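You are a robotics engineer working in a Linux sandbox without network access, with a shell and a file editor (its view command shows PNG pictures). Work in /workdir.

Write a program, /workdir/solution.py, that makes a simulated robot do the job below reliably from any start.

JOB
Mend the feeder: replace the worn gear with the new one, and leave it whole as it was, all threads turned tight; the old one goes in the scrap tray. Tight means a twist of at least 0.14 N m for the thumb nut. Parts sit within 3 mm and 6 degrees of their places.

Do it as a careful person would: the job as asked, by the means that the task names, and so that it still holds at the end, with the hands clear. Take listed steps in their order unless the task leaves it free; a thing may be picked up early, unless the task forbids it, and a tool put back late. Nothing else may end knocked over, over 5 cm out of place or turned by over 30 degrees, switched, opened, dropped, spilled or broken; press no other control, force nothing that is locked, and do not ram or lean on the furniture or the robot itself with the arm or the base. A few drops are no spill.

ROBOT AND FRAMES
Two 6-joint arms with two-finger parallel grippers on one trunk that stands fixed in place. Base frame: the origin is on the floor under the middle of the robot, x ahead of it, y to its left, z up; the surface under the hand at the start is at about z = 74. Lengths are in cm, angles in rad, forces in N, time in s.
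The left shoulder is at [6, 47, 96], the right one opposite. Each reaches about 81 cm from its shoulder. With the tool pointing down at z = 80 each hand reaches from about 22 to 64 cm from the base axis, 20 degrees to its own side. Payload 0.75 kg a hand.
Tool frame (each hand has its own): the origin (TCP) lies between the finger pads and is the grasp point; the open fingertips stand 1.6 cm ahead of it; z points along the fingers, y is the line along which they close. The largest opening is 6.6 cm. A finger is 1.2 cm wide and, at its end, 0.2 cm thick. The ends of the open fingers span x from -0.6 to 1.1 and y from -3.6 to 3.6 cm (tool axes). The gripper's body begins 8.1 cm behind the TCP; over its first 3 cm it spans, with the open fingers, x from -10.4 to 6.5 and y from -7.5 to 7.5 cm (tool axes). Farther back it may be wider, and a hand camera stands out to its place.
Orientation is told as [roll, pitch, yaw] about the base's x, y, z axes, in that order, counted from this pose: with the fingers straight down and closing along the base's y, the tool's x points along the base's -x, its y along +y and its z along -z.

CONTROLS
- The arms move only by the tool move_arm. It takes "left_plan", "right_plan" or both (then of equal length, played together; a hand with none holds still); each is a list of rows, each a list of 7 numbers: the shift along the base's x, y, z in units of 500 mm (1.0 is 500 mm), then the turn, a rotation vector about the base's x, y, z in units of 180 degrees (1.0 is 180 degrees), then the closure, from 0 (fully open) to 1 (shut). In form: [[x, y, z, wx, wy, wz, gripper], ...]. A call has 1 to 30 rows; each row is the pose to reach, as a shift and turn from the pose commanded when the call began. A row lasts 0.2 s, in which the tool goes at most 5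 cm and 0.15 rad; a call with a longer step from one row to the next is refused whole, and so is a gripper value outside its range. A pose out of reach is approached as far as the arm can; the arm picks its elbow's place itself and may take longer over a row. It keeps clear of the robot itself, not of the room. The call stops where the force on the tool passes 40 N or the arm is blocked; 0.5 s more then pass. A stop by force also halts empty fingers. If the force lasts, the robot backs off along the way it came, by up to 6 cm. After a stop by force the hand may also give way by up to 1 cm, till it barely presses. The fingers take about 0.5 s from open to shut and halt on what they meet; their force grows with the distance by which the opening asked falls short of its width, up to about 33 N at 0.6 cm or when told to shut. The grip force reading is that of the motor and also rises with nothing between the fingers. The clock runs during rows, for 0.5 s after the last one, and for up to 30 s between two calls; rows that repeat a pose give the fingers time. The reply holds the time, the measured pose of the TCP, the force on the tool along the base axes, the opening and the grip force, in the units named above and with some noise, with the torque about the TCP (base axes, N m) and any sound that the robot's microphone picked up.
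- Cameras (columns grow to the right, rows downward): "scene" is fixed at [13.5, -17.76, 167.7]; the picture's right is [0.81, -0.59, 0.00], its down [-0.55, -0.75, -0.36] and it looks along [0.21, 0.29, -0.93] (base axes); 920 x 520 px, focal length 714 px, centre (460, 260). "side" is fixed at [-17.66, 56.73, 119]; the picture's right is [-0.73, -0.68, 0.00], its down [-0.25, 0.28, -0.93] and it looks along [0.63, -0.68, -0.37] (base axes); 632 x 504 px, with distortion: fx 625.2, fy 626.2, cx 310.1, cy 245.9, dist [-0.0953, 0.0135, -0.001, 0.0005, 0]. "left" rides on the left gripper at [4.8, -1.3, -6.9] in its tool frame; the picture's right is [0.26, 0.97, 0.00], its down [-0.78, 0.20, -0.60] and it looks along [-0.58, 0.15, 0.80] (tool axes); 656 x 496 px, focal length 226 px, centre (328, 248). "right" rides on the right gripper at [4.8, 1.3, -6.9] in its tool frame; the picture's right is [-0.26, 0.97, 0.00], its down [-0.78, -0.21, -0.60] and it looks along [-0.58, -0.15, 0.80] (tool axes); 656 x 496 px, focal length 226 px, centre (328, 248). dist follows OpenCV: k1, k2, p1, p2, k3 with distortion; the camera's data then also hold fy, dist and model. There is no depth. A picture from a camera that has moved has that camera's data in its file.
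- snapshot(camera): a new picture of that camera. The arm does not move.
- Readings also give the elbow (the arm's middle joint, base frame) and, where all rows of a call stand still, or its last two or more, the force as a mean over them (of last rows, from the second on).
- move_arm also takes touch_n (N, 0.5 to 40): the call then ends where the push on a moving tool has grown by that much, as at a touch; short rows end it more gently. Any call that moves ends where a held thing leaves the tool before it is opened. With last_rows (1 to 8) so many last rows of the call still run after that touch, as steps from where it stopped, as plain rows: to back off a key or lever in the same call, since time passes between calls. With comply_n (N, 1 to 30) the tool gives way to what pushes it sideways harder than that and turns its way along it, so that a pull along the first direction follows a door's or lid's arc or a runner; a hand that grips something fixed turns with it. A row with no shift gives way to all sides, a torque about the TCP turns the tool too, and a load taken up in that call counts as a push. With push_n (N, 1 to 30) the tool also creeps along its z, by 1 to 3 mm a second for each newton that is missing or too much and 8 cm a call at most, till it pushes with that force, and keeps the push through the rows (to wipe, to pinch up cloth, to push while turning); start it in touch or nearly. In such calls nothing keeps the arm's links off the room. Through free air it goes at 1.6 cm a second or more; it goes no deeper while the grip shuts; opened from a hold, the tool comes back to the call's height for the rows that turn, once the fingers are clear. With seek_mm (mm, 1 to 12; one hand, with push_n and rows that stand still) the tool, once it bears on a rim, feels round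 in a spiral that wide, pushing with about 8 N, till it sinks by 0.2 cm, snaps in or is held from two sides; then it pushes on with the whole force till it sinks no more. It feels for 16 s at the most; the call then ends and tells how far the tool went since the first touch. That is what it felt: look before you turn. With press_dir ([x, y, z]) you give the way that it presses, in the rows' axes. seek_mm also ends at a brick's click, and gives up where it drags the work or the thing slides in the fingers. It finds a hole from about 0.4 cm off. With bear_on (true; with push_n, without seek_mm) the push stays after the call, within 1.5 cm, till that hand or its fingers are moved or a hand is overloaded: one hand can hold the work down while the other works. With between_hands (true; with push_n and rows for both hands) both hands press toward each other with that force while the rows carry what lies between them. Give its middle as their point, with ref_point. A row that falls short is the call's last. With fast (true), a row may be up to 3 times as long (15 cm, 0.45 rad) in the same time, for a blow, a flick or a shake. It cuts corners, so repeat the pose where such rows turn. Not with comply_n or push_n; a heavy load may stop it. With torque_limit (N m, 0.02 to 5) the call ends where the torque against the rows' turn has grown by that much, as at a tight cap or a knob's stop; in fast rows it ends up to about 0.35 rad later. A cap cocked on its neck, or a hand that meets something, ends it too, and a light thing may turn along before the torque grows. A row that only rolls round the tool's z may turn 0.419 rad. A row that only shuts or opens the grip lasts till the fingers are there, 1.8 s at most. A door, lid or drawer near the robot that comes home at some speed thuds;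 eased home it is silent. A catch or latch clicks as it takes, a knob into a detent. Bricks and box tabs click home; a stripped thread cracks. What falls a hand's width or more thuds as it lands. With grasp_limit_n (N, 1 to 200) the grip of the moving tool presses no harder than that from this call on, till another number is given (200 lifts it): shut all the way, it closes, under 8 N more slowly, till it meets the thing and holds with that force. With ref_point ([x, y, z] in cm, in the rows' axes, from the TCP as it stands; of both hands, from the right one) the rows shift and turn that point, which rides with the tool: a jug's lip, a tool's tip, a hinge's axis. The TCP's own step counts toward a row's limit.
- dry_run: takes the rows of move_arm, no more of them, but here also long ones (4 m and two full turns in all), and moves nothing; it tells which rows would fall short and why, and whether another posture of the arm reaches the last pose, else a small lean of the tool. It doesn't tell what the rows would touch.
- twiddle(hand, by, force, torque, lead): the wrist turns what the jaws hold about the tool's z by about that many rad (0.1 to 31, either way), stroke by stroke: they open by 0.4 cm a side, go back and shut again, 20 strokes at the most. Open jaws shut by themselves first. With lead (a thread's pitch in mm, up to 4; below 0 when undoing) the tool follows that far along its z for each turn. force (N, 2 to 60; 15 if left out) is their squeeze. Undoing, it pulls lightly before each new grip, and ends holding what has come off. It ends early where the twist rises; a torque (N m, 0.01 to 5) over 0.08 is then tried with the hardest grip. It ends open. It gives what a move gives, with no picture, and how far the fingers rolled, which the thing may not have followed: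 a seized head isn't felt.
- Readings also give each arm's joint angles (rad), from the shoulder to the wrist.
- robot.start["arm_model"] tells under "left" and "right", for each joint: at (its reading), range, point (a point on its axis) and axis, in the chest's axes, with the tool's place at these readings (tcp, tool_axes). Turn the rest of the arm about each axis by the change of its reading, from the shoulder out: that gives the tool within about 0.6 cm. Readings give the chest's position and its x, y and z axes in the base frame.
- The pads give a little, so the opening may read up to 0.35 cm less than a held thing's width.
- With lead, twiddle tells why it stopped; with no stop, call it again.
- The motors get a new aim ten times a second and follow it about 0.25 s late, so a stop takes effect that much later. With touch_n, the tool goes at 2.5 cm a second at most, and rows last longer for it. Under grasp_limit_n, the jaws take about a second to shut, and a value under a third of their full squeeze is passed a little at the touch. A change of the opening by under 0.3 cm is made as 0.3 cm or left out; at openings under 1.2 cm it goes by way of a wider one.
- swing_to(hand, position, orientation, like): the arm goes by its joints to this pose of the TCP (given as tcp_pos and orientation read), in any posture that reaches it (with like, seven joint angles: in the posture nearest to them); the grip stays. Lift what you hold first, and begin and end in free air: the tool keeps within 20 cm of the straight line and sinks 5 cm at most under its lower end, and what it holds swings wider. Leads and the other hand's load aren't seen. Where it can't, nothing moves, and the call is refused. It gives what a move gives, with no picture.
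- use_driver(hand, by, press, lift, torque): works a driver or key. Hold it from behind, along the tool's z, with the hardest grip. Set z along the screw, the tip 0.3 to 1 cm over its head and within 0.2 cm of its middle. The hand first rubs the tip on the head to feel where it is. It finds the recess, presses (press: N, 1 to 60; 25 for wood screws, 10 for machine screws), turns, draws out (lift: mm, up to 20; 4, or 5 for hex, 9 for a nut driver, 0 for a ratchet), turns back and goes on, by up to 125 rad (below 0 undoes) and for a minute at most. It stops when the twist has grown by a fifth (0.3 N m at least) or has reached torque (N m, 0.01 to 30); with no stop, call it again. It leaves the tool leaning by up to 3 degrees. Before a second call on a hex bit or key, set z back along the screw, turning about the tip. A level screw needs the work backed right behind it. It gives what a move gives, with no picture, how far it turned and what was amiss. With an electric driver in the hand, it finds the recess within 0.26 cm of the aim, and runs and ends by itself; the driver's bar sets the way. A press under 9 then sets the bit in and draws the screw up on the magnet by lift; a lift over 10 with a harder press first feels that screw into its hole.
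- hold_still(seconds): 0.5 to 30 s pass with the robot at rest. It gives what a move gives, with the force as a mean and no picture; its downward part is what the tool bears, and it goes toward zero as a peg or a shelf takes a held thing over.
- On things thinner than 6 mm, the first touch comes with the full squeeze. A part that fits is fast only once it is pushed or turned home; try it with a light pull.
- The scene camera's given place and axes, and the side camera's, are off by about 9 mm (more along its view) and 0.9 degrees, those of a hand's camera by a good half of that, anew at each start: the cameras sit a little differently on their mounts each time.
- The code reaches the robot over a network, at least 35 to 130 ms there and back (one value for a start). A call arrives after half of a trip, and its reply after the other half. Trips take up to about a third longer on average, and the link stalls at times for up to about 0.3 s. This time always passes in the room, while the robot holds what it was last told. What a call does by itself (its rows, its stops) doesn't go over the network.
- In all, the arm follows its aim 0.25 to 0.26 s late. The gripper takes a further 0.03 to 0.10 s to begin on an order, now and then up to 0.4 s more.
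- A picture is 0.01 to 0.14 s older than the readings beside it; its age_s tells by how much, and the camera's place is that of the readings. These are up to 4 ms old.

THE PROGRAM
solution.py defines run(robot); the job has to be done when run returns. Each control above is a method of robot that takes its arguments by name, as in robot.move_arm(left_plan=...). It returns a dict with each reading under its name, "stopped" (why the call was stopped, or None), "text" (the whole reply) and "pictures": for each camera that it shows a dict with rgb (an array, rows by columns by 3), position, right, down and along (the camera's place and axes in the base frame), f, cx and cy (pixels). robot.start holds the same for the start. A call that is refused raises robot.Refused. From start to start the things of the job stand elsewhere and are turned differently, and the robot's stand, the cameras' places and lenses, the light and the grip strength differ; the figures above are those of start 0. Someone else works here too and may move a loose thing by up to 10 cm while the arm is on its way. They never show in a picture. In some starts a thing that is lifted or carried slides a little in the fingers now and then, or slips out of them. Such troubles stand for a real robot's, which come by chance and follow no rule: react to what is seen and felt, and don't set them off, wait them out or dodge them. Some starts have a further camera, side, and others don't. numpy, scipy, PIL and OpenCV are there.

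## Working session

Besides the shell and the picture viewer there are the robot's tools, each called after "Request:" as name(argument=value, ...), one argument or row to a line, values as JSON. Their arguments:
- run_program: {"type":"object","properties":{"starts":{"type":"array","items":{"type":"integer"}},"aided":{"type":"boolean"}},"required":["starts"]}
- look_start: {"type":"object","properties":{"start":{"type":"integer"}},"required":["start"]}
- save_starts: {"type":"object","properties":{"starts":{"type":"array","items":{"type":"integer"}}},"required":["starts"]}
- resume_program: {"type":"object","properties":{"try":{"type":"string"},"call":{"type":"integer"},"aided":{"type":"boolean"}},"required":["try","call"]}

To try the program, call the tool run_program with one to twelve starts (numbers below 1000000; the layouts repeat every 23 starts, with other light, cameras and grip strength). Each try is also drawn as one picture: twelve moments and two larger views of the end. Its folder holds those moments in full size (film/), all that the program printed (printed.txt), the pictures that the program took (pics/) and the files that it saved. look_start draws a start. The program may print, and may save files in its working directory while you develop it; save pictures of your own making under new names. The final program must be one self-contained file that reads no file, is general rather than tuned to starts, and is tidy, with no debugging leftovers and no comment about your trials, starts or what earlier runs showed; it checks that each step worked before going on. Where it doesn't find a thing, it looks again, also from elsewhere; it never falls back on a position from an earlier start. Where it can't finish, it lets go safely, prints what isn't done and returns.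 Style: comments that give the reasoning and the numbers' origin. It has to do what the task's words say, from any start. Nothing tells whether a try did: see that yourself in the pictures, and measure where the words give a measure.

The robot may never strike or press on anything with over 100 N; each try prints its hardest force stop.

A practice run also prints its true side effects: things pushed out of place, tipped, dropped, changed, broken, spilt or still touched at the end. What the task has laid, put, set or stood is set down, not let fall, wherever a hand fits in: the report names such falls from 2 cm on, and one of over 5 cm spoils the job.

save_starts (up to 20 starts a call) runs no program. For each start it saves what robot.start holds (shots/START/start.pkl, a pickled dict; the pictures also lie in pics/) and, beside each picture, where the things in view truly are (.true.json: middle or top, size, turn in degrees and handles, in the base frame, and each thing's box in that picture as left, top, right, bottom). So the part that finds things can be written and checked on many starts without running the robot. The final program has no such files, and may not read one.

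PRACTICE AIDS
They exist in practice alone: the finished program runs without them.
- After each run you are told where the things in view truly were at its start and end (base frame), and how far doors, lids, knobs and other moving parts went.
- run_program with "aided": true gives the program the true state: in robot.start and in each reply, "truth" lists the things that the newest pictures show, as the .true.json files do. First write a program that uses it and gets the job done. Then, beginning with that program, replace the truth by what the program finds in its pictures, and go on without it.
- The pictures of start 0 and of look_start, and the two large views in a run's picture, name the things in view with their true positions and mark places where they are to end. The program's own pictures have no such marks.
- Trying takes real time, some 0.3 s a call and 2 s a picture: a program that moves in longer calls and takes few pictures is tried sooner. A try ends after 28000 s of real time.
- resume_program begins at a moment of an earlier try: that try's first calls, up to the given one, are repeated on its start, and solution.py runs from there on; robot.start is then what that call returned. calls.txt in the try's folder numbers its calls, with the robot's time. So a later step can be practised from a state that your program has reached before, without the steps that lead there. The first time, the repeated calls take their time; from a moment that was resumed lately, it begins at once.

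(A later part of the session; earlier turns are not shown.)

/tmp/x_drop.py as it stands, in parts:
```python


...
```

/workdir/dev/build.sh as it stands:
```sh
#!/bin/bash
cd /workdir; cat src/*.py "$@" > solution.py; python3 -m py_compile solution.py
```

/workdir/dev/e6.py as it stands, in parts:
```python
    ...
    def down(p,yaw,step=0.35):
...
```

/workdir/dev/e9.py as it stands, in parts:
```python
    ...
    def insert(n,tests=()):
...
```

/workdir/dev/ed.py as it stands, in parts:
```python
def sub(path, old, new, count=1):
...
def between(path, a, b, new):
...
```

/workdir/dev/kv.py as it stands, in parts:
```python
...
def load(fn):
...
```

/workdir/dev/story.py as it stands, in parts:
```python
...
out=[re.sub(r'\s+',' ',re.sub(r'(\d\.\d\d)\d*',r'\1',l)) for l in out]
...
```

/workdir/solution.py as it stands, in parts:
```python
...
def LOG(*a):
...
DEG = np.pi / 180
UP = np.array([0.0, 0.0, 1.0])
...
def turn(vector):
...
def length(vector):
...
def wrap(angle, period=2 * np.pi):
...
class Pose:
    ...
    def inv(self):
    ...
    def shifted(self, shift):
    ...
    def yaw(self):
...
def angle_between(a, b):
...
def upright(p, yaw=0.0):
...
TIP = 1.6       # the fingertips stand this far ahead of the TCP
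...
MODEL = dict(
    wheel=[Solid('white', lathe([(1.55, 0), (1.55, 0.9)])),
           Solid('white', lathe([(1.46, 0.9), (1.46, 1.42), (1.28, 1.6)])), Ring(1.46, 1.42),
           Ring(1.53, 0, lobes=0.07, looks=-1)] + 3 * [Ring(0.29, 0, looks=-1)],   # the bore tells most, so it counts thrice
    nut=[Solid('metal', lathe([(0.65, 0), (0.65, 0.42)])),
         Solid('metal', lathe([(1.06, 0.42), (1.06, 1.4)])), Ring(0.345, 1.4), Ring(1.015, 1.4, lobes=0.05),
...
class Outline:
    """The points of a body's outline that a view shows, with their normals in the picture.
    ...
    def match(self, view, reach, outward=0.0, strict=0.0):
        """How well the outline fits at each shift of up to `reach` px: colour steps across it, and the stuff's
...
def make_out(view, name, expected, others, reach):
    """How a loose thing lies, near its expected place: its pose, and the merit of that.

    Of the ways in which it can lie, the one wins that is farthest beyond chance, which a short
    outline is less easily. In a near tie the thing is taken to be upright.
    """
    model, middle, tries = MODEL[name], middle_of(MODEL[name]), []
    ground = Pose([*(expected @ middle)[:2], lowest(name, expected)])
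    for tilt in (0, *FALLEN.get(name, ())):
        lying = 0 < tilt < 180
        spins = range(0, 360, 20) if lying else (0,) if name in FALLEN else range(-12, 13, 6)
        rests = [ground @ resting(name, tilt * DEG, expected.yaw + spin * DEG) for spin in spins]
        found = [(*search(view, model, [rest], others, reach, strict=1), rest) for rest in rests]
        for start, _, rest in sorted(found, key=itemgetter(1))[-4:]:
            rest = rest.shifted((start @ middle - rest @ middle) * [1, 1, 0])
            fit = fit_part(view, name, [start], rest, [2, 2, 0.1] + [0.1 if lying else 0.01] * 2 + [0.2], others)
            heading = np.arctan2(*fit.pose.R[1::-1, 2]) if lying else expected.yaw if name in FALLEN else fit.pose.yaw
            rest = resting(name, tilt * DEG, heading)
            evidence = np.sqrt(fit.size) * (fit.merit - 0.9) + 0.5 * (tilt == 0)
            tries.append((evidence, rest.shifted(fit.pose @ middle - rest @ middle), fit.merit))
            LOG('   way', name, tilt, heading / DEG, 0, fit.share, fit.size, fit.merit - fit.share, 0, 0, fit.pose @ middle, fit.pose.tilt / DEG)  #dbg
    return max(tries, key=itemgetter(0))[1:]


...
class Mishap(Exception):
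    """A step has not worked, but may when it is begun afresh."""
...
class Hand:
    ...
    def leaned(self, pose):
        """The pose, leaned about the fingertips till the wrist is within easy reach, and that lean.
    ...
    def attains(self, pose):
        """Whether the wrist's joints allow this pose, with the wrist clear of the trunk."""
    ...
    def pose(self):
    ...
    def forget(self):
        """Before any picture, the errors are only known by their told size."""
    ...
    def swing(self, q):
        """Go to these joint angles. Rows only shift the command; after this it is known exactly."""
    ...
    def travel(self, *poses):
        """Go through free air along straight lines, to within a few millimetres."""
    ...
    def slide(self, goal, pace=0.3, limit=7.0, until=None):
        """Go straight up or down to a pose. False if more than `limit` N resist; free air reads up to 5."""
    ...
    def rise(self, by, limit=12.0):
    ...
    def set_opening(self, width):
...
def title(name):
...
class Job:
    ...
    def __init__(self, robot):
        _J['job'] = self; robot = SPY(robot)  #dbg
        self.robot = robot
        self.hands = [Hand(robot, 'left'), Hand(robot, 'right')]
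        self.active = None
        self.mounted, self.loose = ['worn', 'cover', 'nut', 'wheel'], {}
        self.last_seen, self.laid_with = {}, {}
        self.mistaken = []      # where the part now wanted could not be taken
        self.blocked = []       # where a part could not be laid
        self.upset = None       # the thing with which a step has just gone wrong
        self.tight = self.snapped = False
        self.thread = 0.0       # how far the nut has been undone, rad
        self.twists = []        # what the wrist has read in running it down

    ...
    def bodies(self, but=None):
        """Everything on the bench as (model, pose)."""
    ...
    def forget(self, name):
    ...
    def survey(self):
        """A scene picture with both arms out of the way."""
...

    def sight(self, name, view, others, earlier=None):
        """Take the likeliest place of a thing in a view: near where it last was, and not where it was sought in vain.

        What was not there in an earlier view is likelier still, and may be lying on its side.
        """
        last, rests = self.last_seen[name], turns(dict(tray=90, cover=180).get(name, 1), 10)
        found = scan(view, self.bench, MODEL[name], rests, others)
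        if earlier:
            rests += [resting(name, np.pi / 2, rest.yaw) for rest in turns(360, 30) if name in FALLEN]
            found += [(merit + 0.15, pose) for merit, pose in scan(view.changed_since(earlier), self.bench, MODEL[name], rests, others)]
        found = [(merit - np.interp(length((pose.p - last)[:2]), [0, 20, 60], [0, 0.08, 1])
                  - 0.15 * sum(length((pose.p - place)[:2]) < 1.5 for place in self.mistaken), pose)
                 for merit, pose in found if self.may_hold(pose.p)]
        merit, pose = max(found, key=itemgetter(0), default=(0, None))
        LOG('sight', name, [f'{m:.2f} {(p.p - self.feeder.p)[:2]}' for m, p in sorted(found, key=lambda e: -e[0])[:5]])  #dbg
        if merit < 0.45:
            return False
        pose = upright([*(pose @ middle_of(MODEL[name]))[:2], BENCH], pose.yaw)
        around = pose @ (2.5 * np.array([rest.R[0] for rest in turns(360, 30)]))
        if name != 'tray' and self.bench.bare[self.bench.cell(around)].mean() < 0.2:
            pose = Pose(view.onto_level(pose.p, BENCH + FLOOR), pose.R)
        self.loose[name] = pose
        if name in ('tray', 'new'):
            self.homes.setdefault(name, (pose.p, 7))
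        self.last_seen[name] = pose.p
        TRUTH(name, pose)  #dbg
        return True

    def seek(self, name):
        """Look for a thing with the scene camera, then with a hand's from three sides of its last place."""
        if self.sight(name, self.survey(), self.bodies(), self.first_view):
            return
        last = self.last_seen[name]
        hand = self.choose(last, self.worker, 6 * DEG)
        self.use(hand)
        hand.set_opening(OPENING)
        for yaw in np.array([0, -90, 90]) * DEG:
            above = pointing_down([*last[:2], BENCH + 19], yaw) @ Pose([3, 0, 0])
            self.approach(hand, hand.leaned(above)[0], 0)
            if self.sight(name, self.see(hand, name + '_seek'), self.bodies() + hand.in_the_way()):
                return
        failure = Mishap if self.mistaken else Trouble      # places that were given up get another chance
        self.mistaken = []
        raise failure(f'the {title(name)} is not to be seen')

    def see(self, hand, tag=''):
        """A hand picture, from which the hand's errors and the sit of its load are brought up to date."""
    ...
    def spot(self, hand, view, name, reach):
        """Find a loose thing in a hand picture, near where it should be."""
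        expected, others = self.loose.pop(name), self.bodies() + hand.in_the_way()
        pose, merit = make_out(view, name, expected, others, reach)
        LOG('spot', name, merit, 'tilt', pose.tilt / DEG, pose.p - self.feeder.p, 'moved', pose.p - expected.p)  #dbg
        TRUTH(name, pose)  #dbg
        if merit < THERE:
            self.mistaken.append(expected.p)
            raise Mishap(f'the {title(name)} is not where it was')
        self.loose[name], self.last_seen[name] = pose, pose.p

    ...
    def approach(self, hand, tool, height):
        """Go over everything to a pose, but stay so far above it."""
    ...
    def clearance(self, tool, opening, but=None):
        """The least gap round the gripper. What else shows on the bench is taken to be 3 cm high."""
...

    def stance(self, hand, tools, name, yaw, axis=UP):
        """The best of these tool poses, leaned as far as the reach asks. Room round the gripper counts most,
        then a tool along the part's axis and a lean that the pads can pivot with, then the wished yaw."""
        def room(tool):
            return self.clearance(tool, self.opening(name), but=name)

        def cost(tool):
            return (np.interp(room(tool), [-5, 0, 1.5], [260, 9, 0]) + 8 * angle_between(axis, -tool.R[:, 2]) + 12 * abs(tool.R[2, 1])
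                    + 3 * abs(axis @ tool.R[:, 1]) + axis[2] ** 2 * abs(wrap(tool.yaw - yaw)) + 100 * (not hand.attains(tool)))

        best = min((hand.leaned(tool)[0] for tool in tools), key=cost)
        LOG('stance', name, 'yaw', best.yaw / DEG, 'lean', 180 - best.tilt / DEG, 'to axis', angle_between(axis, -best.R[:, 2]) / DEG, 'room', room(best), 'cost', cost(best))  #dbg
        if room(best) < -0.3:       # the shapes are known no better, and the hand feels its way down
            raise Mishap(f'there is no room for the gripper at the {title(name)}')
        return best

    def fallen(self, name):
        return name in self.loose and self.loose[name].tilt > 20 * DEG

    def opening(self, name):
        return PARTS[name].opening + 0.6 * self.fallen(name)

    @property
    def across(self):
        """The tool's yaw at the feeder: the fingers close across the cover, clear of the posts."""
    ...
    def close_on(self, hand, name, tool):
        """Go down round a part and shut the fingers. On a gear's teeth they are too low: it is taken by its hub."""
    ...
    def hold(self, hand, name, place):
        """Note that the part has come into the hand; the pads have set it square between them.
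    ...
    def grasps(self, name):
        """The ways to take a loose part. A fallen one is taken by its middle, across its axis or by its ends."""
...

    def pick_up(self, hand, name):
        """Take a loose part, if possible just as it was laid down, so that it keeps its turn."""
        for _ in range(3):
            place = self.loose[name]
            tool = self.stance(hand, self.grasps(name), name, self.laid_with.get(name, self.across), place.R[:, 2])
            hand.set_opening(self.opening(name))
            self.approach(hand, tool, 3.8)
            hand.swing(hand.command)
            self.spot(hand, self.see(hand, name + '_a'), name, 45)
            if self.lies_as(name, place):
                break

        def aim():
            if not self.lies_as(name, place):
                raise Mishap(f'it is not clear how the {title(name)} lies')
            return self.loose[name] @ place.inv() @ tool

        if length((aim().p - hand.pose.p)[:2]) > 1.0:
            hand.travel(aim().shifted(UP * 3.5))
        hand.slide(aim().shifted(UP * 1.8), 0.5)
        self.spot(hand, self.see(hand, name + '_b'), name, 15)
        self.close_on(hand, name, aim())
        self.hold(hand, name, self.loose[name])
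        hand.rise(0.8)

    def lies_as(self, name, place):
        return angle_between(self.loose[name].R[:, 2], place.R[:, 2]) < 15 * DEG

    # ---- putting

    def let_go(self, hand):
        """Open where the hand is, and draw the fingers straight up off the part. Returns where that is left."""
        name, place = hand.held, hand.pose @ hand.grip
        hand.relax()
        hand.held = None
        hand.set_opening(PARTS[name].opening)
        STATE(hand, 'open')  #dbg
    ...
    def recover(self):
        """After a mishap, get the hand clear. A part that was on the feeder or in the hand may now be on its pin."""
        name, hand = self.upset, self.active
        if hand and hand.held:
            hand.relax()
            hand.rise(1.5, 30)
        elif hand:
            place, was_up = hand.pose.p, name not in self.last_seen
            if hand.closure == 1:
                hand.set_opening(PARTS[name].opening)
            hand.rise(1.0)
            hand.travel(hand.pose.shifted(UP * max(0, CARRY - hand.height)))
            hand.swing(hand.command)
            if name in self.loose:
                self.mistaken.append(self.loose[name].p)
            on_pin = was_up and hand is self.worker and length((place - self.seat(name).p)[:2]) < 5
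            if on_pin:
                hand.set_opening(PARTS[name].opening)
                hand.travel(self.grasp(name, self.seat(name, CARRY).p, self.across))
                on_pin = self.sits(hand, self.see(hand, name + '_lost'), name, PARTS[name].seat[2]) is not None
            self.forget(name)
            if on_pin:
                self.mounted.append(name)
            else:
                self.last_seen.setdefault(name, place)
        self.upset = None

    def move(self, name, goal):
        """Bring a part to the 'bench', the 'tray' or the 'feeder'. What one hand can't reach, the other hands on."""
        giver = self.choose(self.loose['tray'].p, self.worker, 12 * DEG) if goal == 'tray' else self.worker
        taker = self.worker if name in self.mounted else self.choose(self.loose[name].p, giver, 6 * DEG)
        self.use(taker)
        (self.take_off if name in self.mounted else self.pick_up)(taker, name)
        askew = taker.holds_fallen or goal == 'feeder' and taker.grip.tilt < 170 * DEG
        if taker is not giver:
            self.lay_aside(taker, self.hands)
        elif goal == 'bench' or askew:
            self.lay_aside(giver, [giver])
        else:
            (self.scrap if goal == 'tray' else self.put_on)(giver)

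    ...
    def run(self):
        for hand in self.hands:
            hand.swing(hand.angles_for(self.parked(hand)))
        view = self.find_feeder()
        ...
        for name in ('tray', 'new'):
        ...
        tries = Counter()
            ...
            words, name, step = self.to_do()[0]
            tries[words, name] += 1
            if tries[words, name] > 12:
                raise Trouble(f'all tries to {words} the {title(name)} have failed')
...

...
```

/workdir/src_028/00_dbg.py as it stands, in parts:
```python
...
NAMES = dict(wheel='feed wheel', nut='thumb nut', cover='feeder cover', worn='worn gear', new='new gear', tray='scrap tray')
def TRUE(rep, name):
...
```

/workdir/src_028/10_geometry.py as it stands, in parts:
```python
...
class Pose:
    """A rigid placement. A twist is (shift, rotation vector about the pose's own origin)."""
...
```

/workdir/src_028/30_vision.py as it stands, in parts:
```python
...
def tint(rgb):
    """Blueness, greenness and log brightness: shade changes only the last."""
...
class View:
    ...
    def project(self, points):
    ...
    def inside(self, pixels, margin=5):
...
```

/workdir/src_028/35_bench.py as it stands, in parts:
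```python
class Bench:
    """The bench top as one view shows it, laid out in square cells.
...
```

```bash
cd /workdir/dev; python3 - <<'E'
from ed import sub, between
sub('J',"        self.mistaken = []      # where the part now wanted could not be taken\n","        self.tried = []         # the tool's poses in the tries to take the part that is now wanted\n")
sub('J',"""                  - 0.15 * sum(length((pose.p - place)[:2]) < 1.5 for place in self.mistaken), pose)
""","""                  - 0.15 * len(self.tried_at(pose.p)), pose)
""")
sub('J',"""    def sight(self""","""    def tried_at(self, place):
        return [tool for tool in self.tried if length((tool @ [0, 0, TIP] - place)[:2]) < 1.8]

    def sight(self""")
between('J',"    def seek(self, name):","        last = self.last_seen[name]\n",'''    def seek(self, name):
        """Look for a thing with the scene camera, then with a hand's from three sides of its last place.

        A falling part may have knocked others away. Those are sought first, lest they be taken for it.
        """
        view = self.survey()
        gone = [other for other, at in self.loose.items()      # things match by 0.66 or more, empty places by up to 0.44
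                if Outline(view, MODEL[other], at, self.bodies(but=other), fine=False).match(view, 4).max() < 0.55]
        LOG('gone', gone)  #dbg
        for other in gone:
            self.forget(other)
        if gone or self.sight(name, view, self.bodies(), self.first_view):
            return
''')
sub('J',"""        failure = Mishap if self.mistaken else Trouble      # places that were given up get another chance
        self.mistaken = []
""","""        failure = Mishap if self.tried else Trouble     # places that were given up get another chance
        self.tried = []
""")
sub('J',"""            self.mistaken.append(expected.p)
""","")
sub('J',"""        self.mistaken = []

    def reach_for""","""        self.tried = []

    def reach_for""")
sub('J',"""            if name in self.loose:
                self.mistaken.append(self.loose[name].p)
""","")
between('J',"    def stance(self","    def fallen(self",'''    def stance(self, hand, tools, name, yaw, axis=UP):
        """The best of these tool poses, leaned as far as the reach asks.

        Room round the gripper counts most; then a tool along the part's axis, a lean that the pads
        can pivot with, and another side than in a try that failed; last the wished yaw.
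        """
        def room(tool):
            return self.clearance(tool, self.opening(name), but=name)

        def cost(tool):
            failed = sum(abs(wrap(tool.yaw - other.yaw)) < 50 * DEG for other in self.tried_at(tool @ [0, 0, TIP]))
            return (np.interp(room(tool), [-5, 0, 1.5], [260, 9, 0]) + 100 * (not hand.attains(tool))
                    + 8 * angle_between(axis, -tool.R[:, 2]) + 12 * abs(tool.R[2, 1]) + 3 * abs(axis @ tool.R[:, 1])
                    + 5 * failed + axis[2] ** 2 * abs(wrap(tool.yaw - yaw)))

        best = min((hand.leaned(tool)[0] for tool in tools), key=cost)
        LOG('stance', name, 'yaw', best.yaw / DEG, 'lean', 180 - best.tilt / DEG, 'to axis', angle_between(axis, -best.R[:, 2]) / DEG, 'room', room(best), 'cost', cost(best))  #dbg
        if not hand.held:
            self.tried.append(best)
        if room(best) < -0.3:       # the shapes are known no better, and the hand feels its way down
            raise Mishap(f'there is no room for the gripper at the {title(name)}')
        return best

''')
between('J',"    def pick_up(self","    # ---- putting",'''    def pick_up(self, hand, name):
        """Take a loose part, if possible just as it was laid down, so that it keeps its turn.

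        It is looked at twice on the way down. If it lies otherwise than thought, the hand stays empty for a new plan.
        """
        place = self.loose[name]
        plan = self.stance(hand, self.grasps(name), name, self.laid_with.get(name, self.across), place.R[:, 2])
        hand.set_opening(self.opening(name))
        self.approach(hand, plan, 3.8)
        hand.swing(hand.command)
        for reach, height in ((45, 1.8), (15, 0)):
            self.spot(hand, self.see(hand, name + ('_a' if height else '_b')), name, reach)
            if angle_between(self.loose[name].R[:, 2], place.R[:, 2]) > 15 * DEG:
                self.tried.pop()
                return
            tool = self.loose[name] @ place.inv() @ plan
            if height:
                if length((tool.p - hand.pose.p)[:2]) > 1.0:
                    hand.travel(tool.shifted(UP * 3.5))
                hand.slide(tool.shifted(UP * height), 0.5)
        self.close_on(hand, name, tool)
        self.hold(hand, name, self.loose[name])
        hand.rise(0.8)

''')
sub('J',"""        askew = taker""","""        if not taker.held:
            return
        askew = taker""")
sub('J',"            if tries[words, name] > 12:","            if tries[words, name] > 16:")
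sub('J',"            tries[words, name] += 1\n","            tries[words, name] += 1\n")
sub('V',"""    outline is less easily. In a near tie the thing is taken to be upright.""","""    outline is less easily. In a near tie it is taken to lie as expected.""")
sub('V',"0.5 * (tilt == 0)","0.5 * (abs(tilt * DEG - expected.tilt) < 0.3)")
E
cd ..; dev/build.sh dev/x_drop.py; grep -n 'mistaken\|lies_as' solution.py
```

```text
(no output)
```

Request:
run_program(
  starts=[1067,1068,1073,1075,1076,1077],
  aided=true,
)

```text
start 1067: the program ran to its end; ended at 569 s after 399 calls; force stops 0; side effects: none; picture: runs/030_start1067/film.png
truly, at the start (base frame, cm): new gear middle [29.9, 15.5, 75.4], turned -106.0 degrees; feeder cover middle [46.0, 10.0, 81.6], turned -90.0 degrees; thumb nut middle [46.0, 6.7, 82.7], turned -90.0 degrees; feed wheel middle [46.0, 10.0, 83.2], turned -90.0 degrees; worn gear middle [46.0, 10.0, 80.0], turned -90.0 degrees; scrap tray top [43.6, -6.0, 74.4], turned -31.0 degrees; scrap tray middle [43.6, -6.0, 75.1], turned -31.0 degrees; blue fuse middle [42.5, 40.2, 75.8], turned -90.0 degrees; spares dish middle [29.9, 15.5, 74.6], turned -106.0 degrees; terminal block middle [48.0, 40.2, 75.8], turned -90.0 degrees; red fuse middle [42.5, 45.8, 75.8], turned -90.0 degrees; module stand middle [48.0, 43.0, 74.7], turned -90.0 degrees; terminal block middle [48.0, 45.8, 75.8], turned -90.0 degrees; memory card middle [53.5, 43.0, 76.2], turned -90.0 degrees; feeder leaflet middle [70.0, 16.4, 87.3], turned -86.0 degrees
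truly, at the end (base frame, cm): new gear middle [29.9, 15.5, 75.4], turned -106.0 degrees; feeder cover middle [33.5, 5.6, 74.4], turned -77.0 degrees; thumb nut middle [37.2, 12.8, 74.7], turned -164.0 degrees; feed wheel middle [29.9, 6.1, 74.8], turned -59.0 degrees; worn gear middle [51.3, 2.2, 75.0], turned 64.0 degrees; scrap tray top [43.6, -6.0, 74.4], turned -31.0 degrees; blue fuse middle [42.5, 40.2, 75.8], turned -90.0 degrees; terminal block middle [48.0, 45.8, 75.8], turned -90.0 degrees; fan bridge middle [32.0, 64.0, 74.7], turned -87.0 degrees; terminal block middle [48.0, 40.2, 75.8], turned -90.0 degrees; module stand middle [48.0, 43.0, 74.7], turned -90.0 degrees; memory card middle [53.5, 43.0, 76.2], turned -90.0 degrees; printer controller middle [48.5, 64.0, 76.5], turned -90.0 degrees; spares dish middle [29.9, 15.5, 74.6], turned -106.0 degrees
Trying again: the feed wheel was dropped.
Trying again: the thumb nut was dropped.
Trying again: the cover was dropped.
Trying again: the worn gear was dropped.
Trying again: there is no room for the gripper at the worn gear.
Trying again: the worn gear is not where it was.
Trying again: the worn gear is not where it was.
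Trying again: the worn gear is not where it was.
Trying again: the worn gear is not where it was.
Trying again: the worn gear is not where it was.
Trying again: the worn gear is not where it was.
Trying again: the worn gear is not where it was.
Trying again: the worn gear is not to be seen.
Trying again: the worn gear is not where it was.
Trying again: the worn gear is not where it was.
Trying again: the worn gear is not where it was.
Not finished: all tries to scrap the worn gear have failed.
Not done: scrap the worn gear; put on the new gear; put on the cover; put on the thumb nut; fasten the thumb nut; put on the feed wheel; fasten the feed wheel

start 1068: the program ran to its end; ended at 1182 s after 907 calls; force stops 0; side effects: none; picture: runs/030_start1068/film.png
truly, at the start (base frame, cm): new gear middle [32.7, 9.4, 75.4], turned -90.0 degrees; feeder cover middle [41.0, 0.0, 81.6], turned -90.0 degrees; thumb nut middle [41.0, -3.3, 82.7], turned -90.0 degrees; feed wheel middle [41.0, 0.0, 83.2], turned -90.0 degrees; scrap tray top [33.9, -18.2, 74.4], turned -60.0 degrees; scrap tray middle [33.9, -18.2, 75.1], turned -60.0 degrees; spares dish middle [32.7, 9.4, 74.6], turned -90.0 degrees; blue fuse middle [37.5, 30.2, 75.8], turned -90.0 degrees; terminal block middle [43.0, 30.2, 75.8], turned -90.0 degrees; feeder leaflet middle [63.1, -2.3, 87.3], turned -99.0 degrees; red fuse middle [37.5, 35.8, 75.8], turned -90.0 degrees; module stand middle [43.0, 33.0, 74.7], turned -90.0 degrees; terminal block middle [43.0, 35.8, 75.8], turned -90.0 degrees; memory card middle [48.5, 33.0, 76.2], turned -90.0 degrees
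truly, at the end (base frame, cm): new gear middle [41.0, 0.0, 80.0], turned -91.0 degrees; feeder cover middle [41.0, 0.0, 81.6], turned -90.0 degrees; thumb nut middle [41.0, -3.3, 82.7], turned -115.0 degrees; feed wheel middle [41.0, 0.0, 83.2], turned 174.0 degrees; worn gear middle [33.9, -18.1, 75.4], turned -90.0 degrees; scrap tray top [33.9, -18.2, 74.4], turned -60.0 degrees; red fuse middle [37.5, 35.8, 75.8], turned -90.0 degrees; fan bridge middle [27.0, 54.0, 74.7], turned -87.0 degrees; terminal block middle [43.0, 35.8, 75.8], turned -90.0 degrees; blue fuse middle [37.5, 30.2, 75.8], turned -90.0 degrees; terminal block middle [43.0, 30.2, 75.8], turned -90.0 degrees; printer controller middle [43.5, 54.0, 76.5], turned -90.0 degrees; module stand middle [43.0, 33.0, 74.7], turned -90.0 degrees; memory card middle [48.5, 33.0, 76.2], turned -90.0 degrees; scrap tray middle [33.9, -18.2, 75.1], turned -60.0 degrees; controller leaflet middle [67.4, 54.0, 87.3], turned -90.0 degrees
Trying again: the feed wheel was dropped.
Trying again: the thumb nut was dropped.
Trying again: the cover was dropped.
Trying again: there is no room for the gripper at the cover.
Trying again: there is no room for the gripper at the cover.
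Trying again: there is no room for the gripper at the cover.
Trying again: there is no room for the gripper at the cover.
Trying again: there is no room for the gripper at the cover.
Trying again: there is no room for the gripper at the cover.
Trying again: there is no room for the gripper at the cover.
Trying again: the cover is not to be seen.
Trying again: there is no room for the gripper at the cover.
Trying again: there is no room for the gripper at the cover.
Trying again: there is no room for the gripper at the cover.
Trying again: there is no room for the gripper at the cover.
Trying again: there is no room for the gripper at the cover.
Trying again: the thumb nut is not where it was.
Trying again: the feed wheel is not where it was.

start 1073: the program ran to its end; ended at 991 s after 755 calls; force stops 0; side effects: ff nut on the floor; picture: runs/030_start1073/film.png
truly, at the start (base frame, cm): new gear middle [28.1, 27.2, 75.4], turned -78.0 degrees; feeder cover middle [41.0, 15.0, 81.6], turned -90.0 degrees; thumb nut middle [41.0, 11.7, 82.7], turned -90.0 degrees; feed wheel middle [41.0, 15.0, 83.2], turned -90.0 degrees; worn gear middle [41.0, 15.0, 80.0], turned -90.0 degrees; scrap tray top [36.5, -1.5, 74.4], turned -64.0 degrees; scrap tray middle [36.5, -1.5, 75.1], turned -64.0 degrees; spares dish middle [28.1, 27.2, 74.6], turned -78.0 degrees; feeder leaflet middle [63.6, 17.1, 87.3], turned -82.0 degrees; blue fuse middle [37.5, 45.2, 75.8], turned -90.0 degrees; terminal block middle [43.0, 45.2, 75.8], turned -90.0 degrees; red fuse middle [37.5, 50.8, 75.8], turned -90.0 degrees; module stand middle [43.0, 48.0, 74.7], turned -90.0 degrees; terminal block middle [43.0, 50.8, 75.8], turned -90.0 degrees; memory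 card middle [48.5, 48.0, 76.2], turned -90.0 degrees
truly, at the end (base frame, cm): new gear middle [41.0, 15.0, 80.0], turned 16.0 degrees; feeder cover middle [41.0, 15.0, 81.6], turned -90.0 degrees; thumb nut middle [30.0, 117.4, 1.1], turned 74.0 degrees; feed wheel middle [23.5, 9.9, 74.8], turned 158.0 degrees; worn gear middle [36.6, -1.6, 75.4], turned -31.0 degrees; scrap tray top [36.5, -1.5, 74.4], turned -64.0 degrees; blue fuse middle [37.5, 45.2, 75.8], turned -90.0 degrees; red fuse middle [37.5, 50.8, 75.8], turned -90.0 degrees; terminal block middle [43.0, 45.2, 75.8], turned -90.0 degrees; terminal block middle [43.0, 50.8, 75.8], turned -90.0 degrees; module stand middle [43.0, 48.0, 74.7], turned -90.0 degrees; spares dish middle [28.1, 27.2, 74.6], turned -77.0 degrees; memory card middle [48.5, 48.0, 76.2], turned -90.0 degrees; fan bridge middle [27.0, 69.0, 74.7], turned -87.0 degrees; printer controller middle [43.5, 69.0, 76.5], turned -90.0 degrees
Trying again: the thumb nut was dropped.
Trying again: the cover was dropped.
Trying again: the worn gear was dropped.
Trying again: the fingers came down on something at the worn gear.
Trying again: the worn gear did not meet the ground where it should.
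Trying again: the new gear was dropped.
Trying again: the fingers came down on something at the new gear.
Trying again: the thumb nut is not where it was.
Trying again: the thumb nut is not where it was.
Trying again: the thumb nut is not where it was.
Trying again: the thumb nut is not where it was.
Trying again: the thumb nut is not where it was.
Trying again: the thumb nut is not where it was.
Trying again: the thumb nut is not where it was.
Trying again: the thumb nut is not to be seen.
Trying again: the thumb nut is not where it was.
Not finished: all tries to put on the thumb nut have failed.
Not done: put on the thumb nut; fasten the thumb nut; put on the feed wheel; fasten the feed wheel

start 1075: the program ran to its end; ended at 716 s after 655 calls; force stops 0; side effects: none; picture: runs/030_start1075/film.png
truly, at the start (base frame, cm): new gear middle [32.7, 19.2, 75.4], turned -60.0 degrees; feeder cover middle [41.0, 10.0, 81.6], turned -90.0 degrees; thumb nut middle [41.0, 6.7, 82.7], turned -90.0 degrees; feed wheel middle [41.0, 10.0, 83.2], turned -90.0 degrees; worn gear middle [41.0, 10.0, 80.0], turned -90.0 degrees; scrap tray top [45.5, -1.1, 74.4], turned -65.0 degrees; scrap tray middle [45.5, -1.1, 75.1], turned -65.0 degrees; terminal block middle [43.0, 40.2, 75.8], turned -90.0 degrees; blue fuse middle [37.5, 40.2, 75.8], turned -90.0 degrees; memory card middle [48.5, 43.0, 76.2], turned -90.0 degrees; terminal block middle [43.0, 45.8, 75.8], turned -90.0 degrees; red fuse middle [37.5, 45.8, 75.8], turned -90.0 degrees; spares dish middle [32.7, 19.2, 74.6], turned -60.0 degrees; module stand middle [43.0, 43.0, 74.7], turned -90.0 degrees; feeder leaflet middle [66.4, 12.4, 87.3], turned -90.0 degrees; printer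 controller middle [43.5, 64.0, 76.5], turned -90.0 degrees
truly, at the end (base frame, cm): new gear middle [41.0, 10.0, 80.0], turned -60.0 degrees; feeder cover middle [41.0, 10.0, 81.6], turned -90.0 degrees; thumb nut middle [41.0, 6.7, 82.7], turned 34.0 degrees; feed wheel middle [41.0, 10.0, 83.2], turned -128.0 degrees; worn gear middle [44.7, -0.1, 75.4], turned 105.0 degrees; scrap tray top [45.6, -1.1, 74.4], turned -65.0 degrees; red fuse middle [37.5, 45.8, 75.8], turned -90.0 degrees; blue fuse middle [37.5, 40.2, 75.8], turned -90.0 degrees; terminal block middle [43.0, 45.8, 75.8], turned -90.0 degrees; terminal block middle [43.0, 40.2, 75.8], turned -90.0 degrees; module stand middle [43.0, 43.0, 74.7], turned -90.0 degrees; memory card middle [48.5, 43.0, 76.2], turned -90.0 degrees; fan bridge middle [27.0, 64.0, 74.7], turned -87.0 degrees; printer controller middle [43.5, 64.0, 76.5], turned -90.0 degrees; spares dish middle [32.8, 18.9, 74.6], turned -62.0 degrees; stepper driver middle [38.5, 81.6, 75.7], turned -86.0 degrees
Trying again: the feed wheel was dropped.
Trying again: the thumb nut was dropped.
Trying again: the feed wheel is not where it was.

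start 1076: the program ran to its end; ended at 895 s after 816 calls; force stops 0; side effects: ff worn was dropped, not set down; picture: runs/030_start1076/film.png
truly, at the start (base frame, cm): new gear middle [44.9, 24.4, 75.4], turned -72.0 degrees; feeder cover middle [46.0, 10.0, 81.6], turned -90.0 degrees; thumb nut middle [46.0, 6.7, 82.7], turned -90.0 degrees; feed wheel middle [46.0, 10.0, 83.2], turned -90.0 degrees; worn gear middle [46.0, 10.0, 80.0], turned -90.0 degrees; scrap tray top [49.6, -5.3, 74.4], turned -122.0 degrees; scrap tray middle [49.6, -5.3, 75.1], turned -122.0 degrees; spares dish middle [44.9, 24.4, 74.6], turned -72.0 degrees; blue fuse middle [42.5, 40.2, 75.8], turned -90.0 degrees; terminal block middle [48.0, 40.2, 75.8], turned -90.0 degrees; red fuse middle [42.5, 45.8, 75.8], turned -90.0 degrees; module stand middle [48.0, 43.0, 74.7], turned -90.0 degrees; terminal block middle [48.0, 45.8, 75.8], turned -90.0 degrees
truly, at the end (base frame, cm): new gear middle [46.0, 10.0, 80.0], turned -71.0 degrees; feeder cover middle [46.0, 10.0, 81.6], turned -90.0 degrees; thumb nut middle [46.0, 6.7, 82.7], turned -13.0 degrees; feed wheel middle [46.0, 10.0, 83.2], turned -77.0 degrees; worn gear middle [48.6, -5.7, 75.4], turned -104.0 degrees; scrap tray top [49.6, -5.3, 74.4], turned -122.0 degrees; red fuse middle [42.5, 45.8, 75.8], turned -90.0 degrees; blue fuse middle [42.5, 40.2, 75.8], turned -90.0 degrees; terminal block middle [48.0, 45.8, 75.8], turned -90.0 degrees; fan bridge middle [32.0, 64.0, 74.7], turned -87.0 degrees; terminal block middle [48.0, 40.2, 75.8], turned -90.0 degrees; module stand middle [48.0, 43.0, 74.7], turned -90.0 degrees; memory card middle [53.5, 43.0, 76.2], turned -90.0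 degrees; spares dish middle [44.9, 24.4, 74.6], turned -72.0 degrees; printer controller middle [48.5, 64.0, 76.5], turned -90.0 degrees
Trying again: the feed wheel was dropped.
Trying again: the worn gear was dropped.
Trying again: the thumb nut was dropped.

start 1077: the program ran to its end; ended at 924 s after 822 calls; force stops 0; side effects: none; picture: runs/030_start1077/film.png
truly, at the start (base frame, cm): new gear middle [35.1, 22.7, 75.4], turned -53.0 degrees; feeder cover middle [46.0, 10.0, 81.6], turned -90.0 degrees; thumb nut middle [46.0, 6.7, 82.7], turned -90.0 degrees; feed wheel middle [46.0, 10.0, 83.2], turned -90.0 degrees; worn gear middle [46.0, 10.0, 80.0], turned -90.0 degrees; scrap tray top [33.5, 7.7, 74.4], turned 58.0 degrees; blue fuse middle [42.5, 40.2, 75.8], turned -90.0 degrees; terminal block middle [48.0, 40.2, 75.8], turned -90.0 degrees; red fuse middle [42.5, 45.8, 75.8], turned -90.0 degrees; scrap tray middle [33.5, 7.7, 75.1], turned 58.0 degrees; terminal block middle [48.0, 45.8, 75.8], turned -90.0 degrees; memory card middle [53.5, 43.0, 76.2], turned -90.0 degrees; module stand middle [48.0, 43.0, 74.7], turned -90.0 degrees; spares dish middle [35.1, 22.7, 74.6], turned -53.0 degrees; feeder leaflet middle [64.0, 9.2, 87.3], turned -92.0 degrees; printer controller middle [48.5, 64.0, 76.5], turned -90.0 degrees
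truly, at the end (base frame, cm): new gear middle [46.0, 10.0, 80.0], turned 70.0 degrees; feeder cover middle [46.0, 10.0, 81.6], turned 90.0 degrees; thumb nut middle [46.0, 6.7, 82.7], turned -179.0 degrees; feed wheel middle [46.0, 10.0, 83.2], turned -89.0 degrees; worn gear middle [33.2, 7.7, 75.4], turned -82.0 degrees; scrap tray top [32.9, 7.9, 74.4], turned 60.0 degrees; red fuse middle [42.5, 45.8, 75.8], turned -90.0 degrees; blue fuse middle [42.5, 40.2, 75.8], turned -90.0 degrees; terminal block middle [48.0, 45.8, 75.8], turned -90.0 degrees; fan bridge middle [32.0, 64.0, 74.7], turned -87.0 degrees; terminal block middle [48.0, 40.2, 75.8], turned -90.0 degrees; module stand middle [48.0, 43.0, 74.7], turned -90.0 degrees; spares dish middle [35.0, 22.7, 74.6], turned -54.0 degrees; memory card middle [53.5, 43.0, 76.2], turned -90.0 degrees; printer controller middle [48.5, 64.0, 76.5], turned -90.0 degrees
Trying again: the worn gear was dropped.
Trying again: the new gear was dropped.
Trying again: the cover was dropped.
Trying again: the cover is not where it was.
```

```bash
cd /workdir; python3 dev/story.py runs/030_start1067 'DROP worn' 22 | cut -c1-150; echo; python3 dev/story.py runs/030_start1068 'DROP cover' 90 | grep -v 'get clear\|MOVE find' | cut -c1-150 | sed -n '1,4p;14,24p'; echo; python3 dev/story.py runs/030_start1073 'DROP' 200 | grep -v 'get clear\|MOVE find' | grep -i 'nut' | head -12 | cut -c1-150; grep -h '^gone' runs/030*/log.txt | sort | uniq -c
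```

```text
DROP worn [-11.01 -9.41 14.44]
MISHAP the worn gear was dropped #206
MOVE get clear of worn #206
MOVE find worn #211
MOVE find wheel #214
k017 sight wheel ['0.74 [ 5.08 -8.52]', '0.74 [ 5.15 -6.75]', '0.73 [-6.31 -2.4 ]', '0.56 [ 4.84 -8.12]', '0.5 TRUE [-16.1 -3.9 -0. ] tilt 0
MOVE find worn #215
k018 sight worn ['0.88 [-5.47 -3.41]', '0.88 [-5.47 -3.39]', '0.70 [-5.47 -3.41]', '0.69 [-5.47 -3.39]', '0.64 TRUE [ 5.3 -7.8 0.01] tilt 103
MOVE scrap worn #216
stance worn yaw 29.85 lean 0.00 to axis 0.00 room 1.29 cost 3.35
k019 spot worn 1.11 tilt 96.00 [-2.19 -2.7 1.13] TRUE [ 5.3 -7.8 0.01] tilt 103
MOVE scrap worn #220
stance worn yaw 16.52 lean 9.50 to axis 95.92 room -0.68 cost 59.53
MISHAP there is no room for the gripper at the worn gear #220
MOVE get clear of worn #220
MOVE find worn #226
k020 sight worn ['0.91 [-9.19 3.63]', '0.81 [-8.62 2.79]', '0.80 [-8.27 3.59]', '0.59 [-17.92 -5.74]', '0. TRUE [ 5.3 -7.8 0.01] tilt 103
MOVE scrap worn #229
stance worn yaw -30.15 lean 0.00 to axis 0.00 room 1.55 cost 1.05
k021 spot worn 1.12 tilt 180.00 [-9.02 2.83 1.97] TRUE [ 5.3 -7.8 0.01] tilt 103
MOVE scrap worn #233
stance worn yaw -135.15 lean 19.00 to axis 161.00 room 1.61 cost 23.27

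DROP cover [ 3.67 -11.22 13.07]
MISHAP the cover was dropped #174
k012 sight cover ['1.07 [ 7.03 -13.49]', '1.07 [ 7.03 -13.5 ]', '0.90 [ 7.03 -13.49]', '0.90 [ 7.03 -13.5 TRUE [ 7. -13.6 0. ] tilt 0
MOVE scrap worn #182
shut #255 w 1.47
lay new [-9.92 -7.03 0. ] -89.53 lean 0.20 tilt 0.00 margin 2.00 False room 2.75
k022 spot new 1.71 tilt 0.00 [-9.88 -6.92 -0.02] TRUE [-9.8 -6.8 0.01] tilt 0
MOVE put on new #271
stance new yaw -89.53 lean 0.00 to axis 0.00 room 2.17 cost 0.00
k023 spot new 1.73 tilt 0.00 [-9.84 -6.91 -0.01] TRUE [-9.8 -6.8 0.01] tilt 0
k024 spot new 1.74 tilt 0.00 [-9.84 -6.92 -0.03] TRUE [-9.8 -6.8 0.01] tilt 0
shut #294 w 1.47
put_on new aside 0.09 over 0.08
k028 sits new 1.55 57 [0.02 0.01 0.03] TRUE [0. 0. 5.01] tilt 0
MOVE put on cover #338

DROP nut [-2.78 -1.74 13.67]
MISHAP the thumb nut was dropped #128
k010 sits nut 0.15 9 [-0.01 -0.01 0.04] TRUE [-11. 102.4 -73.59] tilt 90
k013 sight nut ['0.40 [-10.48 16.08]', '0.40 [-9.05 9.68]', '0.31 [-15.41 8.29]', '0.30 [-16.67 14.63]', 
k014 sight nut ['0.38 [-10.46 15.93]', '0.33 [-16.66 14.55]', '0.32 [-8.89 9.18]', '0.32 [-8.95 9.19]', '0
k015 sight nut ['0.21 [ 10.12 -29.02]', '0.20 [ 9.85 12.69]', '0.20 [ 10.08 -28.97]', '0.16 [-13.87 8.17]', 
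k016 sight nut ['0.53 [-10.27 15.83]', '0.53 [-10.27 15.83]', '0.50 [-10.31 15.87]', '0.48 [-10.66 15.72]' TRUE [-11. 102.4 -73.59] tilt 90
MOVE put on nut #607
stance nut yaw -89.98 lean 0.00 to axis 0.00 room 2.20 cost 0.00
k069 spot nut 0.81 tilt 90.00 [-11.05 15.62 1.08] TRUE [-11. 102.4 -73.59] tilt 90
MISHAP the thumb nut is not where it was #611
k070 sight nut ['0.57 [-17.77 15.17]', '0.55 [-17.42 13.18]', '0.50 [-19.04 -4.99]', '0.50 [-17.28 11.92]' TRUE [-11. 102.4 -73.59] tilt 90
      2 gone ['wheel']
     61 gone []
```

```bash
cd /workdir; python3 dev/story.py runs/030_start1068 'put on cover' 400 | grep 'stance cover\|spot cover\|sight cover' | cut -c1-140 | sed -n '1,3p;26,34p'; python3 dev/story.py runs/030_start1073 'came down' 16 | cut -c1-130;  OV=1 python3 dev/kv.py v/u2.png 2 2.0 330,150,700,380 runs/030_start1067/k016* runs/030_start1067/k017*; OV=1 python3 dev/kv.py v/u3.png 1 2.0 330,100,700,330 runs/030_start1068/k029*; python3 -c "
import cv2,numpy as np
a=cv2.imread('v/u2.png');b=cv2.imread('v/u3.png');cv2.imwrite('v/u2.png',np.vstack([a,np.hstack([b,b*0])]))"
```

```text
stance cover yaw -106.75 lean 0.00 to axis 0.00 room -0.67 cost 42.92
k029 sight cover ['0.94 [ 7.03 -13.49]', '0.94 [ 7.03 -13.49]', '0.76 [ 7.03 -13.49]', '0.76 [ 7.03 -13.49 TRUE [ 7. -13.6 0. ] tilt 0
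stance cover yaw 73.22 lean 0.00 to axis 0.00 room -0.67 cost 45.46
stance cover yaw 73.23 lean 0.00 to axis 0.00 room -0.67 cost 45.46
k046 sight cover ['0.79 [ 7.03 -13.5 ]', '0.79 [ 7.03 -13.49]', '0.61 [ 7.03 -13.49]', '0.61 [ 7.03 -13.5 TRUE [ 7. -13.6 0. ] tilt 0
stance cover yaw -106.77 lean 0.00 to axis 0.00 room -0.67 cost 47.92
k047 sight cover ['0.64 [ 7.03 -13.49]', '0.64 [ 7.03 -13.5 ]', '0.46 [ 7.03 -13.49]', '0.46 [ 7.03 -13.5 TRUE [ 7. -13.6 0. ] tilt 0
stance cover yaw 73.23 lean 0.00 to axis 0.00 room -0.59 cost 46.66
k048 sight cover ['0.49 [ 7.03 -13.49]', '0.49 [ 7.02 -13.5 ]', '0.31 [ 7.03 -13.49]', '0.31 [ 7.02 -13.5 TRUE [ 7. -13.6 0. ] tilt 0
stance cover yaw -106.76 lean 0.00 to axis 0.00 room -0.67 cost 52.92
k049 sight cover ['0.34 [ 7.03 -13.49]', '0.34 [ 7.03 -13.49]', '0.16 [ 7.03 -13.49]', '0.16 [ 7.03 -13.49
k050 sight cover ['0.42 [ 6.39 -16.69]', '0.40 [ 8.25 -10.61]', '0.17 [ 7.29 -13.68]', '0.17 [ 7.29 -13.68
MISHAP the fingers came down on something at the worn gear #251
MOVE get clear of worn #251
MOVE find worn #255
k028 sight worn ['0.73 [-15.84 -8.09]', '0.71 [-15.97 -8. ]', '0.57 [-15.84 -8.09]', '0.56 [-15.97 -8. ] TRUE [-15.8 -8. 0.01] til
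MOVE scrap worn #258
stance worn yaw 105.10 lean 6.07 to axis 6.07 room 1.29 cost 6.53
k029 spot worn 1.56 tilt 96.00 [-15.34 -8.87 0.97] TRUE [-15.8 -8. 0.01] tilt 103
MOVE scrap worn #262
stance worn yaw -50.83 lean 23.78 to axis 73.16 room 0.42 cost 23.27
k030 spot worn 1.69 tilt 96.00 [-14.98 -8.97 0.88] TRUE [-15.8 -8. 0.01] tilt 103
k031 spot worn 1.68 tilt 96.00 [-14.94 -8.98 0.89] TRUE [-15.8 -8. 0.01] tilt 103
shut #287 w 1.97
lay worn [-5.98 21.6 0. ] -179.98 lean 38.00 tilt 34.25 margin 0.70 True room 4.76
MISHAP the worn gear did not meet the ground where it should #301
MOVE get clear of worn #301
MOVE lay down worn #304
```

View /workdir/v/u2.png

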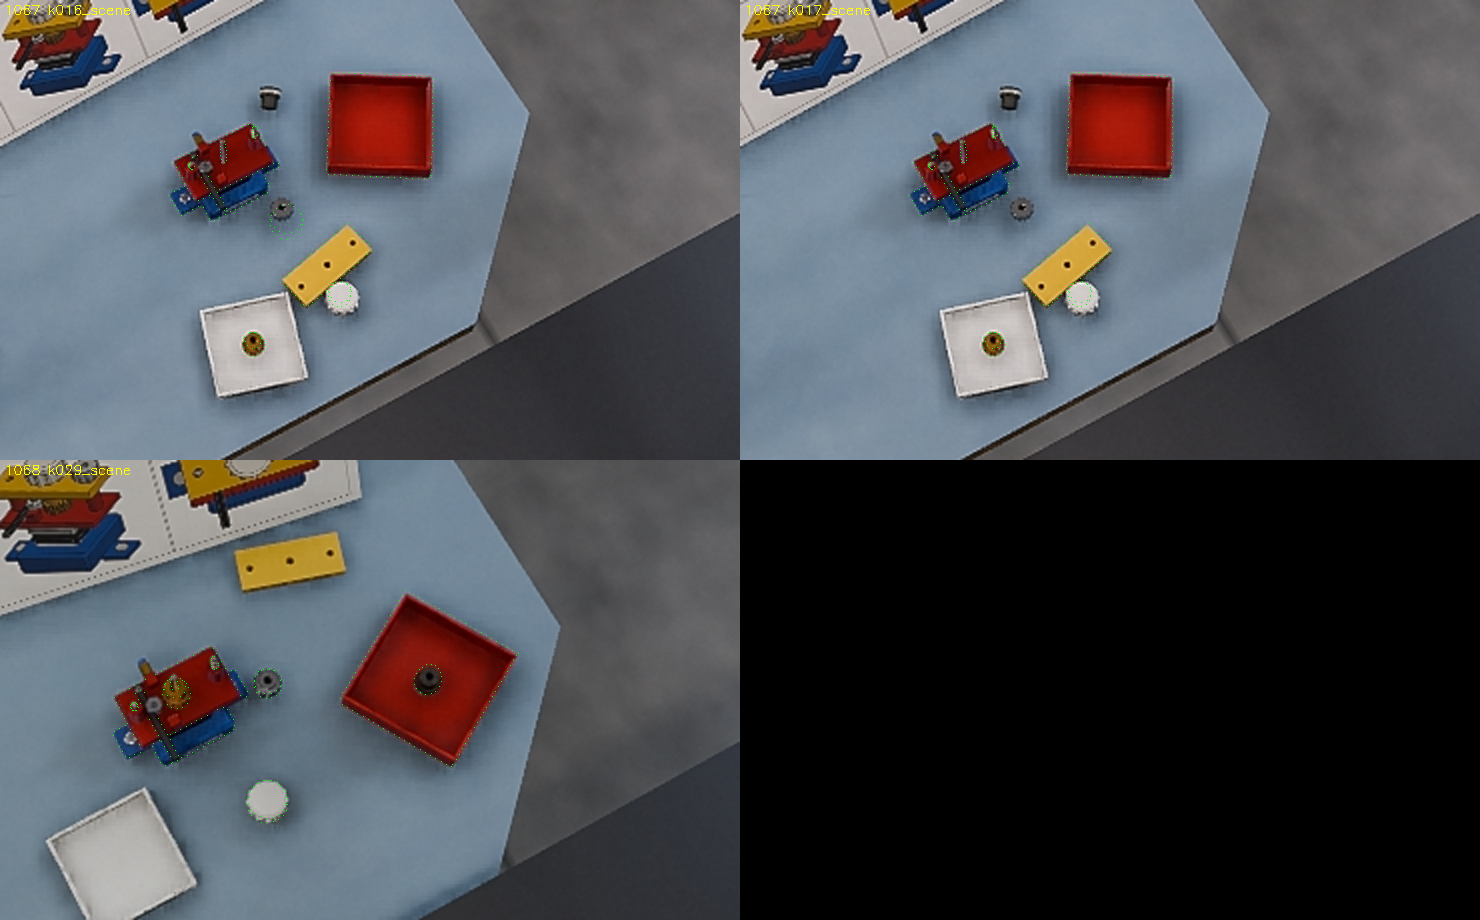

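```bash
cd /workdir; python3 dev/story.py runs/030_start1067 'DROP wheel' 24 | grep 'DROP\|sight' | cut -c1-160; cat > dev/c8.py <<'E'
"""c8.py globs: brightness of loose parts against the bench's in scene pictures"""
import sys, os; sys.path.insert(0,'/workdir/dev')
args=sys.argv[1:]
import kv; from kv import *
from multiprocessing import Pool
def one(fn):
    d,v=load(fn); out=[]
    if 'F' not in d or not d.get('truth'): return out
    F=Pose(*d['F']); b=Bench(v)
    cov=[x for x in pickle.load(open(glob.glob(os.path.dirname(fn)+'/k001*')[0],'rb'))['truth'] if x['name']=='feed wheel']
    if not cov: return out
    cov=cov[0]['centre']
    for name in ('wheel','nut','worn','new'):
        t=TRUE(d,NAMES[name])
        if not t or t['centre'][2]>76 or t['centre'][2]<70: continue
        c=np.array(t['centre'])+F.p-[round(cov[0]),round(cov[1]),74]
        u=v.project(c+UP*0.4)
        if not v.inside(u): continue
        patch=tint(cv2.getRectSubPix(v.smooth,(9,9),tuple(u)).reshape(-1,3))
        out.append((name,t['tilt'],np.median(patch[:,2])-b.colour[2],os.path.dirname(fn)+str(np.round(c))))
    return out
if __name__=='__main__':
    fs=[f for g in args for f in sorted(glob.glob(g)) if f.endswith('_scene.pkl')]
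    with Pool(2) as p: res=[r for rs in p.map(one,fs,8) for r in rs]
    res=list({(r[0],r[3]):r for r in res}.values())
    for name in ('wheel','nut','worn','new'):
        for T in (0,90,180):
            x=np.sort([r[2] for r in res if r[0]==name and round(r[1]/90)*90==T])
            if len(x): print(name,T,len(x),x[:3],np.median(x).round(2),x[-3:])
E
python3 dev/c8.py 'runs/02[456789]*/k*' 'runs/030*/k*'
```

```text
DROP wheel [-11.24 -5.31 10.57]
k006 sight wheel ['0.99 [-6.79 -3.1 ]', '0.99 [-6.79 -3.1 ]', '0.81 [-6.79 -3.1 ]', '0.81 [-6.79 -3.1 ]', '0.3 TRUE [-6.8 -3.1 -0. ] tilt 0
DROP nut [-0.22 -1.31 13.25]
k010 sight nut ['0.70 [-15.56 -3.95]', '0.58 [-15.62 -3.62]', '0.54 [-13.58 1.61]', '0.52 [-15.56 -3.95]' TRUE [-5.5 -3.4 0.01] tilt 0
DROP cover [-1.34 9.79 13.1 ]
wheel 0 42 [0.17 0.31 0.31] 0.42 [0.47 0.48 0.48]
wheel 90 1 [0.36] 0.36 [0.36]
wheel 180 3 [0.35 0.37 0.38] 0.37 [0.35 0.37 0.38]
nut 0 30 [-0.47 -0.47 -0.46] 0.09 [0.39 0.44 0.44]
nut 90 5 [-0.28 -0.05 -0.03] -0.03 [-0.03  0.01  0.1 ]
nut 180 7 [-0.52 -0.37 -0.34] -0.23 [0.07 0.14 0.18]
worn 0 52 [-1.45 -1.36 -1.33] -1.05 [-0.89 -0.88 -0.84]
worn 90 8 [-0.76 -0.73 -0.71] -0.63 [-0.6  -0.58 -0.53]
worn 180 3 [-0.95 -0.9  -0.84] -0.9 [-0.95 -0.9  -0.84]
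new 0 31 [-0.75 -0.61 -0.54] -0.12 [0.27 0.29 0.3 ]
new 90 10 [-0.54 -0.49 -0.49] -0.2 [-0.17 -0.12 -0.08]
```

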